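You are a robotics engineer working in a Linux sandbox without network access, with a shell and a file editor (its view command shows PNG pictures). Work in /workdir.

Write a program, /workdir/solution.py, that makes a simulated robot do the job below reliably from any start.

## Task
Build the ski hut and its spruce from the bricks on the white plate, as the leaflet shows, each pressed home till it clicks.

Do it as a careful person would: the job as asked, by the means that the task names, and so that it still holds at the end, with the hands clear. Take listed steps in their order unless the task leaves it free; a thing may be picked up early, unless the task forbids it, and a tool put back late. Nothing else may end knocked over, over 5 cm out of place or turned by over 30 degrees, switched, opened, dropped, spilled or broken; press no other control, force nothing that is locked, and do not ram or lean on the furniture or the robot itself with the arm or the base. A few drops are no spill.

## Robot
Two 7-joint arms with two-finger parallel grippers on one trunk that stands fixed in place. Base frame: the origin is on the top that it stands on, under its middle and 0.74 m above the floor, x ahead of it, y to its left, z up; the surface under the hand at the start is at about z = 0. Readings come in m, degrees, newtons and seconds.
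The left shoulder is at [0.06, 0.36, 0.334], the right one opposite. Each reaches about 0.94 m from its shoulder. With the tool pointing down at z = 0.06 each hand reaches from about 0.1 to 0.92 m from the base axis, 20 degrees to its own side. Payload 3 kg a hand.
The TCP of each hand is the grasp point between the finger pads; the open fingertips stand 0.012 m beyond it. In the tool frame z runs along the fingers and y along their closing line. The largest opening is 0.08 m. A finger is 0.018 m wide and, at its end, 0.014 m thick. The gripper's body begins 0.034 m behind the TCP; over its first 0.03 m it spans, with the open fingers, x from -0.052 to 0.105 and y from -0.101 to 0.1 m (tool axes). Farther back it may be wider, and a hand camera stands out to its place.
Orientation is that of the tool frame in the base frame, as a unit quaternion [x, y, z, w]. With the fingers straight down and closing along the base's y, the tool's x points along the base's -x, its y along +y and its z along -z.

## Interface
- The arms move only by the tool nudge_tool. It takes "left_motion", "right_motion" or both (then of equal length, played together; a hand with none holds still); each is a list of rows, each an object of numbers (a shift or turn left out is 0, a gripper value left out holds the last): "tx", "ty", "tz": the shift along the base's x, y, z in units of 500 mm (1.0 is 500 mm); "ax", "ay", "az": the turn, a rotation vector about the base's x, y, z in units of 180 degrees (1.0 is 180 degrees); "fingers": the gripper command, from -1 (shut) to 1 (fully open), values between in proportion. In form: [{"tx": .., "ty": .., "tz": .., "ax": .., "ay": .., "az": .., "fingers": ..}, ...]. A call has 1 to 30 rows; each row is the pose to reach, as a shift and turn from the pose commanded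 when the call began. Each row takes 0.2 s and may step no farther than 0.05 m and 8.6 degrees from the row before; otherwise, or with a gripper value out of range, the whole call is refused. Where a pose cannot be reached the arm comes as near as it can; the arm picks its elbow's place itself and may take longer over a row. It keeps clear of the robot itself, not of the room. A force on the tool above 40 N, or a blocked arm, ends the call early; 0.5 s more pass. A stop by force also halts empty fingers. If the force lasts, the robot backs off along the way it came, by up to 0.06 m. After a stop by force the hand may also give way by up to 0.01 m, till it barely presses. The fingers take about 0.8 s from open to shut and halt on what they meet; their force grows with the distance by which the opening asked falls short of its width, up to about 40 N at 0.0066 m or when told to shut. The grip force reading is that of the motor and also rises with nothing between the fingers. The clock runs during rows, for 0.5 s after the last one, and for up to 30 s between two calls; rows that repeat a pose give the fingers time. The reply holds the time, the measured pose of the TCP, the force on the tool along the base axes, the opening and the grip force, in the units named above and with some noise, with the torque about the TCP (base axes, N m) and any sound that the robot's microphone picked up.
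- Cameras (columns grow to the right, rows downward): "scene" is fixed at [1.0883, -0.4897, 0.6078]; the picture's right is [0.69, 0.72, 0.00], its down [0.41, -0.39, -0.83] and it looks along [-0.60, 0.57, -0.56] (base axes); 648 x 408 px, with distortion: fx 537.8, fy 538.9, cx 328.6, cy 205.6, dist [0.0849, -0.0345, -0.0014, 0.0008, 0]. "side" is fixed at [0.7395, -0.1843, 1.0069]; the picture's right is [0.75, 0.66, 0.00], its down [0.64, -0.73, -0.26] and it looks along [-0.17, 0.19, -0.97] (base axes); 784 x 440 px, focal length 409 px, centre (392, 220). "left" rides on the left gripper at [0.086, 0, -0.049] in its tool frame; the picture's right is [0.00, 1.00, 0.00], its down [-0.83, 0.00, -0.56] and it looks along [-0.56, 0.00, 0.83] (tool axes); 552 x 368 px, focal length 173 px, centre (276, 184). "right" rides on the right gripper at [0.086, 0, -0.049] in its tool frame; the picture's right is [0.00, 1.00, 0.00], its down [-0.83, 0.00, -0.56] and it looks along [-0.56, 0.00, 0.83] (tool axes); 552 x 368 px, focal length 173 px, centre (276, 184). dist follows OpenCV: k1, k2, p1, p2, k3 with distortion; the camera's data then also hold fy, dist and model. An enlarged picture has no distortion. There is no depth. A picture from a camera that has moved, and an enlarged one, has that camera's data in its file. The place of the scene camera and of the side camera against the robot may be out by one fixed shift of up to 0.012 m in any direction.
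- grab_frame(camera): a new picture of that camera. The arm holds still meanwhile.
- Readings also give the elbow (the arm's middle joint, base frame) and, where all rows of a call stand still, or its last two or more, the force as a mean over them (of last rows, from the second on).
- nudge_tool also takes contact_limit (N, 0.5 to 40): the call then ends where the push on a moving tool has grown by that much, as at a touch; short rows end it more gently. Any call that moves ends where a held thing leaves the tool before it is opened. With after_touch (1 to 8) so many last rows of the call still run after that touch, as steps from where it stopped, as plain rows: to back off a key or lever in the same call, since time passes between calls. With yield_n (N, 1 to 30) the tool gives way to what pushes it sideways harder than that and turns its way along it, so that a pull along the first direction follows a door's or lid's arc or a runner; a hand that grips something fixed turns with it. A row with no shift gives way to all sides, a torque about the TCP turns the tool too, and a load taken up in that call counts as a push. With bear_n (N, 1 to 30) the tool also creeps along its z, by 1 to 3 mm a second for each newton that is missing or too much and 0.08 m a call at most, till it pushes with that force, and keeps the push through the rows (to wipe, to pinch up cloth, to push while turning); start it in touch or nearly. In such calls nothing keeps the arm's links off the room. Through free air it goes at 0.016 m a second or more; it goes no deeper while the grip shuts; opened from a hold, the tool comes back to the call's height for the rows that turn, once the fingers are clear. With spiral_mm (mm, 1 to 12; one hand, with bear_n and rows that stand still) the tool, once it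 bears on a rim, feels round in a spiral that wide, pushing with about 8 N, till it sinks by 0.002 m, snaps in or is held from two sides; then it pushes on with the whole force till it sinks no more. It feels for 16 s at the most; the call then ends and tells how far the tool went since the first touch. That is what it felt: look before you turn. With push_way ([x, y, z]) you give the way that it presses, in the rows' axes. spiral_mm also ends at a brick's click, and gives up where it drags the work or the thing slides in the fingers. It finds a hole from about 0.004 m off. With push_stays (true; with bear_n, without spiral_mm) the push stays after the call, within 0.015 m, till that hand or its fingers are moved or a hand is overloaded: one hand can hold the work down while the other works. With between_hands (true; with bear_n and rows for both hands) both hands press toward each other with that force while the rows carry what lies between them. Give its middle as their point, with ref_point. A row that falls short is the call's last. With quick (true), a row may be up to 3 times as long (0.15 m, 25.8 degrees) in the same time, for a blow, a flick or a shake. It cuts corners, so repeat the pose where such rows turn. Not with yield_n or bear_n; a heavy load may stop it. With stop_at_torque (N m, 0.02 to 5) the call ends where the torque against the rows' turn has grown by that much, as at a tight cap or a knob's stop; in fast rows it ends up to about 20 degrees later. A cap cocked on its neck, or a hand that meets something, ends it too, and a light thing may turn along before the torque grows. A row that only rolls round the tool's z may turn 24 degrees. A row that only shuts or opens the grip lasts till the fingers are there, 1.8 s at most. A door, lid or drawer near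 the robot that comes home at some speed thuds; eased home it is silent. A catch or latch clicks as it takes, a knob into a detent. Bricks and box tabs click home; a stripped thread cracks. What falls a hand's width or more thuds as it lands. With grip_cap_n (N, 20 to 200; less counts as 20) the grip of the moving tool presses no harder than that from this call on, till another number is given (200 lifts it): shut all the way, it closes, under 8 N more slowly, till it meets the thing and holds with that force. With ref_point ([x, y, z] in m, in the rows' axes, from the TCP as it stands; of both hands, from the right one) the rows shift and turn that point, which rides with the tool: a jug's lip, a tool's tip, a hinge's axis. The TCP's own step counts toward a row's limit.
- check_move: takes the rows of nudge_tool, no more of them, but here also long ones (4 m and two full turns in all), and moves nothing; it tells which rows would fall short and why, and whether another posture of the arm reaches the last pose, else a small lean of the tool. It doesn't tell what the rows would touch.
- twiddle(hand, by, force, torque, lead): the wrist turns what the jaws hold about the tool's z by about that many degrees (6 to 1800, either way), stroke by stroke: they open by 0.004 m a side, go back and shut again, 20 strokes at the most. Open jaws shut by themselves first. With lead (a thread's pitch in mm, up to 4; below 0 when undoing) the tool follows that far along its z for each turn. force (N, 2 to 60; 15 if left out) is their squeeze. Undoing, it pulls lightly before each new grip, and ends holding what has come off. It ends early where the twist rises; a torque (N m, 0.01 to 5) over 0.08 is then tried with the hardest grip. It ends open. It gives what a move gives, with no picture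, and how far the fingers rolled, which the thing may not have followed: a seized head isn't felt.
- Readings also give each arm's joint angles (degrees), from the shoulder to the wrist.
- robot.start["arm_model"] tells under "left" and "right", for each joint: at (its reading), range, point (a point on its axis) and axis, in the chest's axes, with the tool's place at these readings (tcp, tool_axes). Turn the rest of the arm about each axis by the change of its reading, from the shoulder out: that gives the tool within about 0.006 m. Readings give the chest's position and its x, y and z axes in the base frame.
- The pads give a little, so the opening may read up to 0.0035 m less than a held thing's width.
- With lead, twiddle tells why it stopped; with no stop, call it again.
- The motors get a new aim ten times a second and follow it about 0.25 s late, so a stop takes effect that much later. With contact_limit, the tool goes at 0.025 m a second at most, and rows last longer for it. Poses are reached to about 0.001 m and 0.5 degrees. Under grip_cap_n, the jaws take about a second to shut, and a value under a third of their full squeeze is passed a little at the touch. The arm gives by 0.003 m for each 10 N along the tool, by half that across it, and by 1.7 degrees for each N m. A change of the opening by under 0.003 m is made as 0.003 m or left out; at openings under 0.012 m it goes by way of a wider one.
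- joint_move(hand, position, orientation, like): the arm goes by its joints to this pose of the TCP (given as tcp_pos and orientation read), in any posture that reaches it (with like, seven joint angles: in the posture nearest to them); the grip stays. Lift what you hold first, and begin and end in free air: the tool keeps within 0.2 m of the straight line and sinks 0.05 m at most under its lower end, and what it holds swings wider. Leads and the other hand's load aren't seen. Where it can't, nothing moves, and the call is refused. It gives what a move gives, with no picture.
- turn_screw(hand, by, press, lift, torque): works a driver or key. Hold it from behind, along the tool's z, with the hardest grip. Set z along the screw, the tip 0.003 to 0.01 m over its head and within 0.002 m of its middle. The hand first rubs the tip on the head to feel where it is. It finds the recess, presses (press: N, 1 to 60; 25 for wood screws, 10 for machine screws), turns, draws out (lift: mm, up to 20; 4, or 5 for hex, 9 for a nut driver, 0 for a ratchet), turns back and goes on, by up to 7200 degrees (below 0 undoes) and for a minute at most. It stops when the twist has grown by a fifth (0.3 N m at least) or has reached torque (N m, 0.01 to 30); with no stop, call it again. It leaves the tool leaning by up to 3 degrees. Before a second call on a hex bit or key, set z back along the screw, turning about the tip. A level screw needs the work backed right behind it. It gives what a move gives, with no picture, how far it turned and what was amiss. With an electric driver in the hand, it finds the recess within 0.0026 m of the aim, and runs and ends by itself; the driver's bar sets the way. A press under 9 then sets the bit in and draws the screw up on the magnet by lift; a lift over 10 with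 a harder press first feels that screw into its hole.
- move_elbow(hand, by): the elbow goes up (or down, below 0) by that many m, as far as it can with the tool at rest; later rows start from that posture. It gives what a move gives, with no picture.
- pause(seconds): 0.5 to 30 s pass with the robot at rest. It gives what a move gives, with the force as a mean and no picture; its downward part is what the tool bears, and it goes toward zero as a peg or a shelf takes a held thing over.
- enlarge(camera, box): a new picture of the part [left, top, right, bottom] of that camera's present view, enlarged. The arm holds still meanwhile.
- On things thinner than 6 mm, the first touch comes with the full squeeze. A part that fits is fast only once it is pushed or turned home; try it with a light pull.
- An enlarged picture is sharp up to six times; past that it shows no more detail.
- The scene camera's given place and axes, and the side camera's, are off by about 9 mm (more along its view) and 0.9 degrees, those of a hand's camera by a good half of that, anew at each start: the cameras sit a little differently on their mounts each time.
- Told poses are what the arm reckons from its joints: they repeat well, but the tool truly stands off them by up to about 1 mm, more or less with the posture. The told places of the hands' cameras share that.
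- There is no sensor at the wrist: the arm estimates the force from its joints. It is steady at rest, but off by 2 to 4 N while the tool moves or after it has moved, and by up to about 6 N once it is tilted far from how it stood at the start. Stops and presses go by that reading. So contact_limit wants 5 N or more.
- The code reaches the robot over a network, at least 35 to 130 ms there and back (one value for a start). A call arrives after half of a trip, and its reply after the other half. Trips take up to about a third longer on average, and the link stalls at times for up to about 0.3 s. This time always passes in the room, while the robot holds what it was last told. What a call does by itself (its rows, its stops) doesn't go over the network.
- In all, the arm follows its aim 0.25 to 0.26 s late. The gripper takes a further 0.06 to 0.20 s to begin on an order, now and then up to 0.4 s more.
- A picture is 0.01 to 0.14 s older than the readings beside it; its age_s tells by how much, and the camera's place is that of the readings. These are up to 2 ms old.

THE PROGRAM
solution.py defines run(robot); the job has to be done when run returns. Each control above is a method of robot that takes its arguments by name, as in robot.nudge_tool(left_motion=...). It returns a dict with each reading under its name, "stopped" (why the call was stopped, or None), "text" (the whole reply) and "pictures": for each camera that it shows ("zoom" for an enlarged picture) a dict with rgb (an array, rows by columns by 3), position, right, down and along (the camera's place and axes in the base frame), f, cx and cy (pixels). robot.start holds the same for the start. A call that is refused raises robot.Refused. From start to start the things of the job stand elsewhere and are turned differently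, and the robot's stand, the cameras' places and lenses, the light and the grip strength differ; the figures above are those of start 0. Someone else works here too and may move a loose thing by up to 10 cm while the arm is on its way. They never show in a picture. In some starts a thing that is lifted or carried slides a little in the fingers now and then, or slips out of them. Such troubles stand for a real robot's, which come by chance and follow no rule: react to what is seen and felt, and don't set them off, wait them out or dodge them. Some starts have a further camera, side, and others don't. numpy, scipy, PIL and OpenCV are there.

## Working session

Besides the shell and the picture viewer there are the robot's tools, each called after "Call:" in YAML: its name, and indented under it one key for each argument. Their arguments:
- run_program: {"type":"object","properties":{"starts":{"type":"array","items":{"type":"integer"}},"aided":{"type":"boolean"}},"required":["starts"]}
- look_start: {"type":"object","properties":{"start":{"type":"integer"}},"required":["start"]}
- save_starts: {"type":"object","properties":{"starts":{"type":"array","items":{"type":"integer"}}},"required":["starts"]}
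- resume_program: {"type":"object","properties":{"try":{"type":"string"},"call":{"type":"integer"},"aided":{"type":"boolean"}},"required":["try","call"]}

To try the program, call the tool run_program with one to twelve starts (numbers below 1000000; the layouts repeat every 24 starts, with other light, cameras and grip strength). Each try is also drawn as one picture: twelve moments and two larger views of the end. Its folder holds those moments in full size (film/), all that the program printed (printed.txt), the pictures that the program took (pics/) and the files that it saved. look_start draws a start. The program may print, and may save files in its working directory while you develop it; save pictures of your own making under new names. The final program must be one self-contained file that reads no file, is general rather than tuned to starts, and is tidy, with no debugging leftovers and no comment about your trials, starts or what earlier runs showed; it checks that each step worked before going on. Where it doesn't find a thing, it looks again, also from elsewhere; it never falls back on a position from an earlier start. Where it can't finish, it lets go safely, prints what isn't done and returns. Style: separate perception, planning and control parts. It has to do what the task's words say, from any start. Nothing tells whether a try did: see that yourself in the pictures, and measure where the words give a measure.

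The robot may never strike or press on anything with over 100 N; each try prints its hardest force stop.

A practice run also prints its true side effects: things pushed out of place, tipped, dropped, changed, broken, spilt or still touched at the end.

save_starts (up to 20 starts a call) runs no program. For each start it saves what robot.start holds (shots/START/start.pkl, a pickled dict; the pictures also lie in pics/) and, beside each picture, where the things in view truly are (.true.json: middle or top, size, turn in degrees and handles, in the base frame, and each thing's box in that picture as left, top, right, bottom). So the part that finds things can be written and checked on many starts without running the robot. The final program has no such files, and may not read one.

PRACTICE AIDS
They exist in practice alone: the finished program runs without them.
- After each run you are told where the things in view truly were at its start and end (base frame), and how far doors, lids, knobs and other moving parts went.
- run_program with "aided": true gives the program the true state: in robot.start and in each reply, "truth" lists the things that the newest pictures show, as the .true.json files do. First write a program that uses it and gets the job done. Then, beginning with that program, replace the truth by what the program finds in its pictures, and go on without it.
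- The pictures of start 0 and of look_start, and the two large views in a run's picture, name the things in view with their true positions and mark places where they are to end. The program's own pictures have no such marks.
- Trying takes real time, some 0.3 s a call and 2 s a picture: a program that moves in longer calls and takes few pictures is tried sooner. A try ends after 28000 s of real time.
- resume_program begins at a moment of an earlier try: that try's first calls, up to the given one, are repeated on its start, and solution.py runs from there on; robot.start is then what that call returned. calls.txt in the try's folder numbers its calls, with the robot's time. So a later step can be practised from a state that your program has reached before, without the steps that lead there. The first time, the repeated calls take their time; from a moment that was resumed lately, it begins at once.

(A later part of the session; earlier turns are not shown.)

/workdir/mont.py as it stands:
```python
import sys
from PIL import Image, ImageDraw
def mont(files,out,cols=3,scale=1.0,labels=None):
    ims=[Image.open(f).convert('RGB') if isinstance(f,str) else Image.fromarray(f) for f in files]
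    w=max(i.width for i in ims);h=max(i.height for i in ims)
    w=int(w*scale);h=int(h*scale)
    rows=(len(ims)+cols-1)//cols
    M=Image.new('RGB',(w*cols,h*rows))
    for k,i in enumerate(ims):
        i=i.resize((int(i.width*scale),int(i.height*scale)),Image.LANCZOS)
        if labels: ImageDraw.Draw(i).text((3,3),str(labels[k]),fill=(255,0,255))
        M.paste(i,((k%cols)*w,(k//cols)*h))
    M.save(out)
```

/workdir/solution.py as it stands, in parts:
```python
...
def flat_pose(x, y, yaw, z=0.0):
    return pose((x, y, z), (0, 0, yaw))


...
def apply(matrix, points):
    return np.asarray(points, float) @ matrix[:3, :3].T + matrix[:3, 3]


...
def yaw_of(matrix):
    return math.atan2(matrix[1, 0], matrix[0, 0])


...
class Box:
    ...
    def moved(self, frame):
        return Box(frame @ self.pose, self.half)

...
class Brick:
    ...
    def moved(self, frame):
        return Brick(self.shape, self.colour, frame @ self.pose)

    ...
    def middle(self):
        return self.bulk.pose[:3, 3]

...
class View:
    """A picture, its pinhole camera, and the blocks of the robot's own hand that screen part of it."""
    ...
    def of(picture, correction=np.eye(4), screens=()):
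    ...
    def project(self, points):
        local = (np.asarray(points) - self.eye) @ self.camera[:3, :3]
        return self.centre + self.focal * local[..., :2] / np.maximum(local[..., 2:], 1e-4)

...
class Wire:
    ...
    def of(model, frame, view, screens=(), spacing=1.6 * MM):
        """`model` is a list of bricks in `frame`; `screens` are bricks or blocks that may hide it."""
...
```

View /workdir/v/a.png

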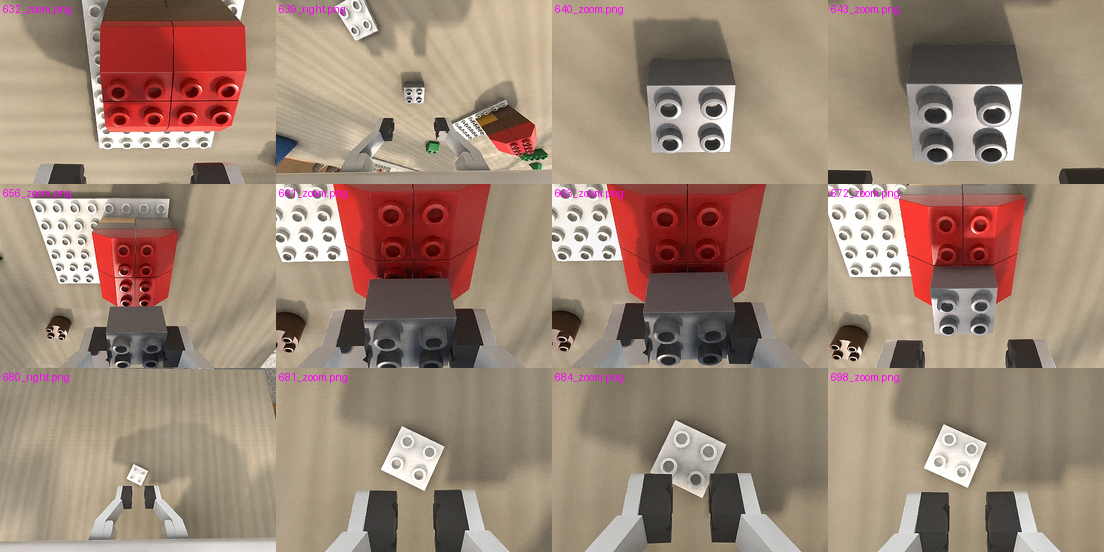

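View /workdir/v/b.png

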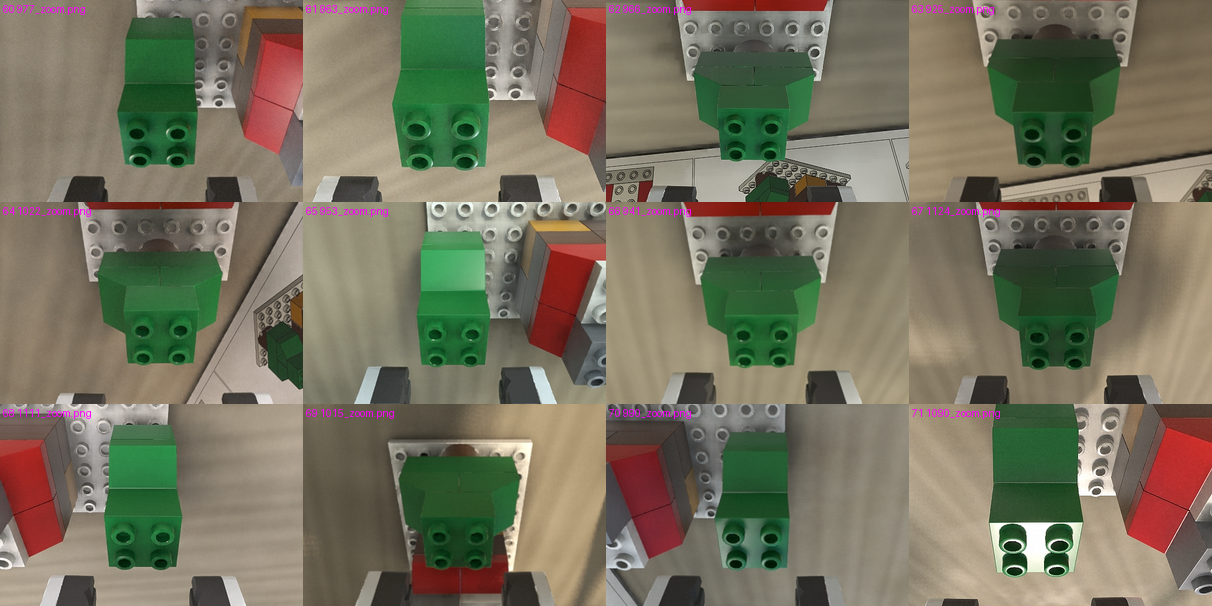

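```bash
cd /workdir && cat > /tmp/m2.py <<'EOF'
import sys,glob,os,json
import numpy as np
sys.path.insert(0,'/workdir')
from mont import mont
fs=sorted(glob.glob('runs/031_start71/pics/*.png'),key=lambda f:int(os.path.basename(f).split('_')[0]))
sel=[f for f in fs if 698<=int(os.path.basename(f).split('_')[0])<=770][:16]
for f in sel:
    j=json.load(open(f[:-4]+'.json')) if os.path.exists(f[:-4]+'.json') else {}
    print(os.path.basename(f), j.get('position'))
mont(sel,'v/a.png',cols=4,scale=0.5,labels=[os.path.basename(f) for f in sel])
EOF
python3 /tmp/m2.py
```

```text
698_zoom.png [0.7631, -0.148, 0.1796]
708_right.png [0.8351, -0.1765, 0.1238]
709_zoom.png [0.8351, -0.1765, 0.1238]
712_zoom.png [0.8359, -0.1767, 0.0958]
725_zoom.png [0.7082, -0.1641, 0.1735]
736_zoom.png [0.535, -0.1547, 0.1233]
739_right.png [0.5352, -0.1547, 0.3498]
740_right.png [0.5353, -0.1547, 0.3497]
746_right.png [0.5627, -0.0878, 0.456]
747_zoom.png [0.5627, -0.0878, 0.456]
748_zoom.png [0.5627, -0.0878, 0.4558]
749_right.png [0.5627, -0.0878, 0.4559]
756_right.png [0.4473, -0.2164, 0.1412]
757_zoom.png [0.4473, -0.2164, 0.1412]
760_zoom.png [0.4467, -0.2195, 0.1142]
```

View /workdir/v/a.png

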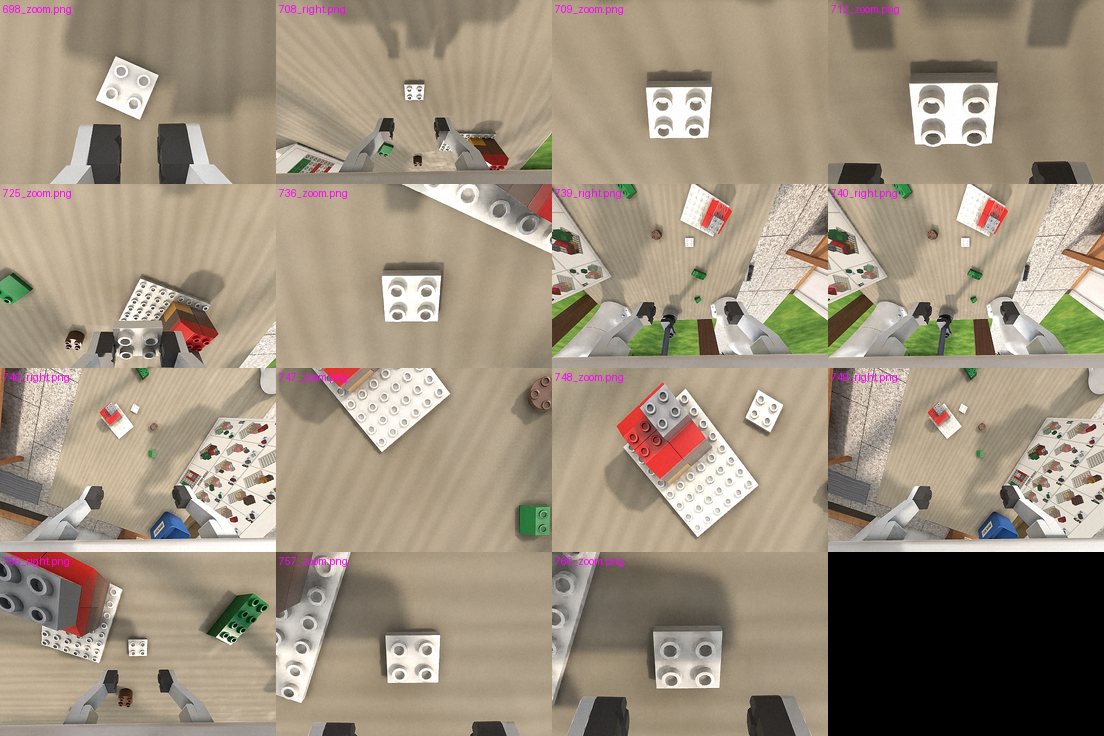

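```bash
cd /workdir && cat > /tmp/m3.py <<'EOF'
import sys,json,math
import numpy as np,cv2
sys.path.insert(0,'/workdir')
import solution as S
from mont import mont
from PIL import Image
ims=[];lab=[]
for n in ('672_zoom','708_right','725_zoom'):
    j=json.load(open(f'runs/031_start71/pics/{n}.json')); j['rgb']=np.array(Image.open(f'runs/031_start71/pics/{n}.png').convert('RGB'))
    v=S.View.of(j); im=v.rgb.copy()
    for (x,y,a),c in (((.603,-.126,86),(0,0,255)),((.540,-.201,63),(255,0,255))):
        P=S.apply(S.flat_pose(x,y,a*S.DEG),[(-.064,-.048,.006),(.064,-.048,.006),(.064,.048,.006),(-.064,.048,.006)])
        cv2.polylines(im,[np.rint(v.project(P)).astype(np.int32)],True,c,2)
    ims.append(im);lab.append(n)
mont(ims,'v/a.png',cols=3,scale=0.75,labels=lab)
# end truth: plate x y yaw | kind x y z yaw
D={
60:"449 -119 -75|bL 461 -166 37 15|bS 476 -162 18 -165|yS 468 -131 18 105|bL 453 -135 37 -165|bL 441 -154 18 -75|rP 437 -139 57 105|rP 445 -170 57 -75|rP 476 -162 57 -75|rP 468 -131 57 105|eS 441 -154 76 -75|wF 472 -146 69 15|bR 436 -73 18 -165|gL 436 -73 37 -165|gP 452 -69 57 15|gP 421 -77 57 -165",
61:"501 -57 144|bL 463 -28 37 -126|bS 453 -41 18 -126|yS 479 -60 18 54|bL 488 -47 37 -126|bL 485 -25 18 -36|rP 453 -41 57 144|rP 472 -16 57 144|rP 498 -34 57 -36|rP 479 -60 57 -36|eS 485 -25 76 -36|wF 466 -51 69 -36|bR 540 -85 18 144|gL 540 -85 37 54|gP 531 -98 57 -126|gP 550 -72 57 54",
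62:"491 108 -98|bL 471 78 18 82|bS 501 58 18 82|bL 485 60 37 -8|bL 489 92 37 -8|rP 505 89 57 82|rP 473 94 57 82|rP 469 62 57 -98|rP 501 58 57 -98|eS 471 78 76 -8|wF 503 74 70 172|bR 498 155 18 172|gL 498 155 37 -8|gP 514 153 56 -8|gP 483 157 57 172|gS 499 155 76 82",
63:"572 49 75|bL 568 33 37 165|bS 576 -2 18 -105|yS 584 29 18 165|bL 560 2 37 165|bL 549 22 18 75|rP 584 29 57 75|rP 545 6 57 -105|rP 553 37 57 75|rP 576 -2 57 -105|eS 549 22 76 75|wF 580 14 69 -15|bR 585 95 18 75|gL 585 95 37 -15|gP 569 99 57 165|gP 600 91 57 -15",
64:"431 149 -164|bL 416 145 37 106|bS 389 120 18 106|yS 420 129 18 16|bL 385 136 37 -74|bL 396 156 18 16|rP 420 129 57 16|rP 411 160 57 17|rP 389 120 57 -164|rP 380 151 57 -164|eS 396 156 76 -164|wF 405 125 69 106|bR 477 163 18 -74|gL 477 163 37 -74|gP 473 178 57 106|gP 482 147 56 -74",
65:"434 53 89|bL 434 69 37 179|bS 418 101 18 -91|yS 418 69 18 179|bL 450 85 18 89|bL 434 101 37 179|rP 450 69 57 -91|rP 450 101 57 89|rP 418 101 57 89|rP 418 69 57 -91|eS 450 85 76 -1|wF 418 85 69 179|bR 433 5 18 179|gL 433 5 37 -1|gP 417 5 56 179|gP 449 5 57 -1",
66:"520 6 3|bL 504 5 37 93|bS 473 -13 18 -87|yS 505 -11 18 -177|bL 472 3 37 -87|bL 487 20 18 3|rP 503 21 57 3|rP 473 -13 57 -177|rP 505 -11 57 3|rP 471 19 57 -177|eS 487 20 76 -177|wF 489 -12 69 -87|bR 568 9 18 93|gL 568 8 37 -87|gP 567 24 57 93|gP 569 -8 57 -87",
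67:"671 48 174|bL 641 67 18 -6|bS 622 37 18 -96|yS 654 34 18 -96|bL 623 53 37 -96|bL 655 50 37 -96|rP 657 66 57 -6|rP 622 37 57 174|rP 654 34 57 -6|rP 625 69 57 174|eS 641 67 76 174|wF 638 36 69 -6|bR 719 43 18 -96|gL 719 43 37 84|gP 720 59 57 84|gP 717 27 57 -96",
68:"321 35 -100|bL 324 51 37 -10|bS 314 85 18 170|yS 308 53 18 170|bL 330 82 37 -10|bL 343 64 18 80|rP 345 79 57 80|rP 314 85 57 80|rP 340 48 57 -100|rP 308 53 57 -100|eS 343 64 76 -100|wF 311 69 69 -100|bR 313 -12 18 -100|gL 313 -12 37 -10|gP 297 -10 57 170|gP 329 -15 57 -10",
69:"776 123 5|bL 823 127 37 95|bS 822 143 18 -85|yS 790 140 18 5|bL 792 124 37 95|bL 809 110 18 -175|rP 825 111 57 5|rP 822 143 57 5|rP 790 140 57 -175|rP 793 108 57 -175|eS 809 110 76 -174|wF 806 142 69 -175|bR 728 118 18 -85|gL 728 118 37 95|gP 726 134 56 95|gP 729 102 57 -85",
70:"568 117 82|bL 575 165 37 -8|bS 559 167 18 -8|yS 555 135 18 172|bL 570 133 37 172|bL 588 147 18 82|rP 591 163 57 82|rP 554 135 57 -98|rP 586 131 57 -98|rP 559 167 57 82|eS 588 147 76 172|wF 557 151 69 -98|bR 562 70 18 -98|gL 562 70 37 -8|gP 578 68 57 -8|gP 546 72 57 172",
71:"540 -201 63|bL 511 -222 18 -117|bS 532 -251 18 -27|yS 547 -223 18 -27|bL 518 -244 37 -27|bL 532 -215 37 153|rP 532 -251 57 -117|rP 547 -222 57 63|rP 504 -236 57 -117|rP 518 -208 57 63|eS 511 -222 76 -117|wF 540 -237 69 -27|bR 562 -158 18 -117|gL 562 -158 37 -27|gP 547 -151 57 153|gP 576 -165 57 -27"}
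C=dict(b='brown',y='yellow',r='red',e='grey',w='white',g='green');K=dict(L=S.LONG,S=S.SQUARE,P=S.SLOPE,F=S.FLAT,R=S.ROUND)
for s,t in D.items():
    p,*bs=t.split('|'); x,y,a=map(float,p.split()); res=[]
    for turn in (0,180):
        F=S.flat_pose(x/1e3,y/1e3,(a+turn)*S.DEG); used=set(); e=[]
        for b in bs:
            k,*n=b.split(); n=list(map(float,n))
            c=[(np.linalg.norm(q.moved(F).middle-np.array(n[:3])/1e3),i,q) for i,q in enumerate(S.SEATS) if q.colour==C[k[0]] and q.shape is K[k[1]] and i not in used]
            d,i,q=min(c,key=lambda r:r[0]); used.add(i); m=q.moved(F); per=360/q.shape.turns
            e.append((1e3*np.linalg.norm(m.middle[:2]-np.array(n[:2])/1e3),abs(1e3*m.middle[2]-n[2]),abs((n[3]-S.yaw_of(m.pose)/S.DEG+per/2)%per-per/2)))
        res.append(np.max(e,0))
    print(s,'worst sideways mm / height mm / turn deg',np.round(min(res,key=lambda r:r[0]),1))
EOF
python3 /tmp/m3.py; md5sum solution.py runs/031_start60/solution.py
```

```text
60 worst sideways mm / height mm / turn deg [1.2 0.6 0. ]
61 worst sideways mm / height mm / turn deg [1.1 0.5 0. ]
62 worst sideways mm / height mm / turn deg [1.4 0.8 0. ]
63 worst sideways mm / height mm / turn deg [1.2 0.5 0. ]
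64 worst sideways mm / height mm / turn deg [0.8 0.5 1. ]
65 worst sideways mm / height mm / turn deg [0.9 0.6 0. ]
66 worst sideways mm / height mm / turn deg [0.6 0.5 0. ]
67 worst sideways mm / height mm / turn deg [0.8 0.5 0. ]
68 worst sideways mm / height mm / turn deg [0.7 0.5 0. ]
69 worst sideways mm / height mm / turn deg [1.1 0.5 1. ]
70 worst sideways mm / height mm / turn deg [1.1 0.5 0. ]
71 worst sideways mm / height mm / turn deg [0.8 0.5 0. ]
ebb7bf01e2029b05e7f5c2ce2b5627b6  solution.py
ebb7bf01e2029b05e7f5c2ce2b5627b6  runs/031_start60/solution.py
```

View /workdir/v/a.png

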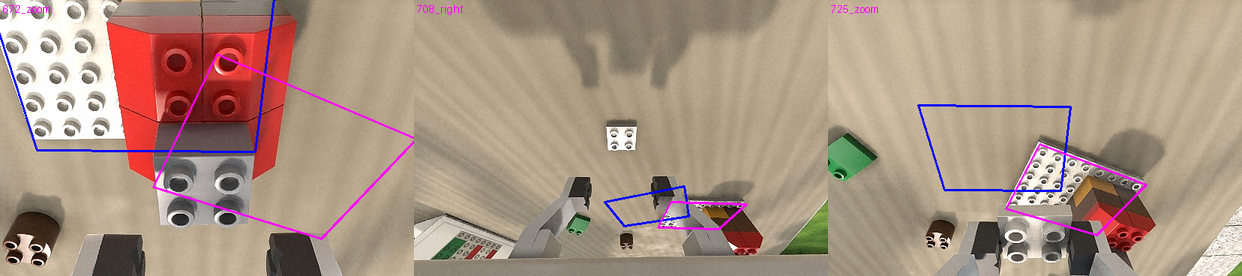

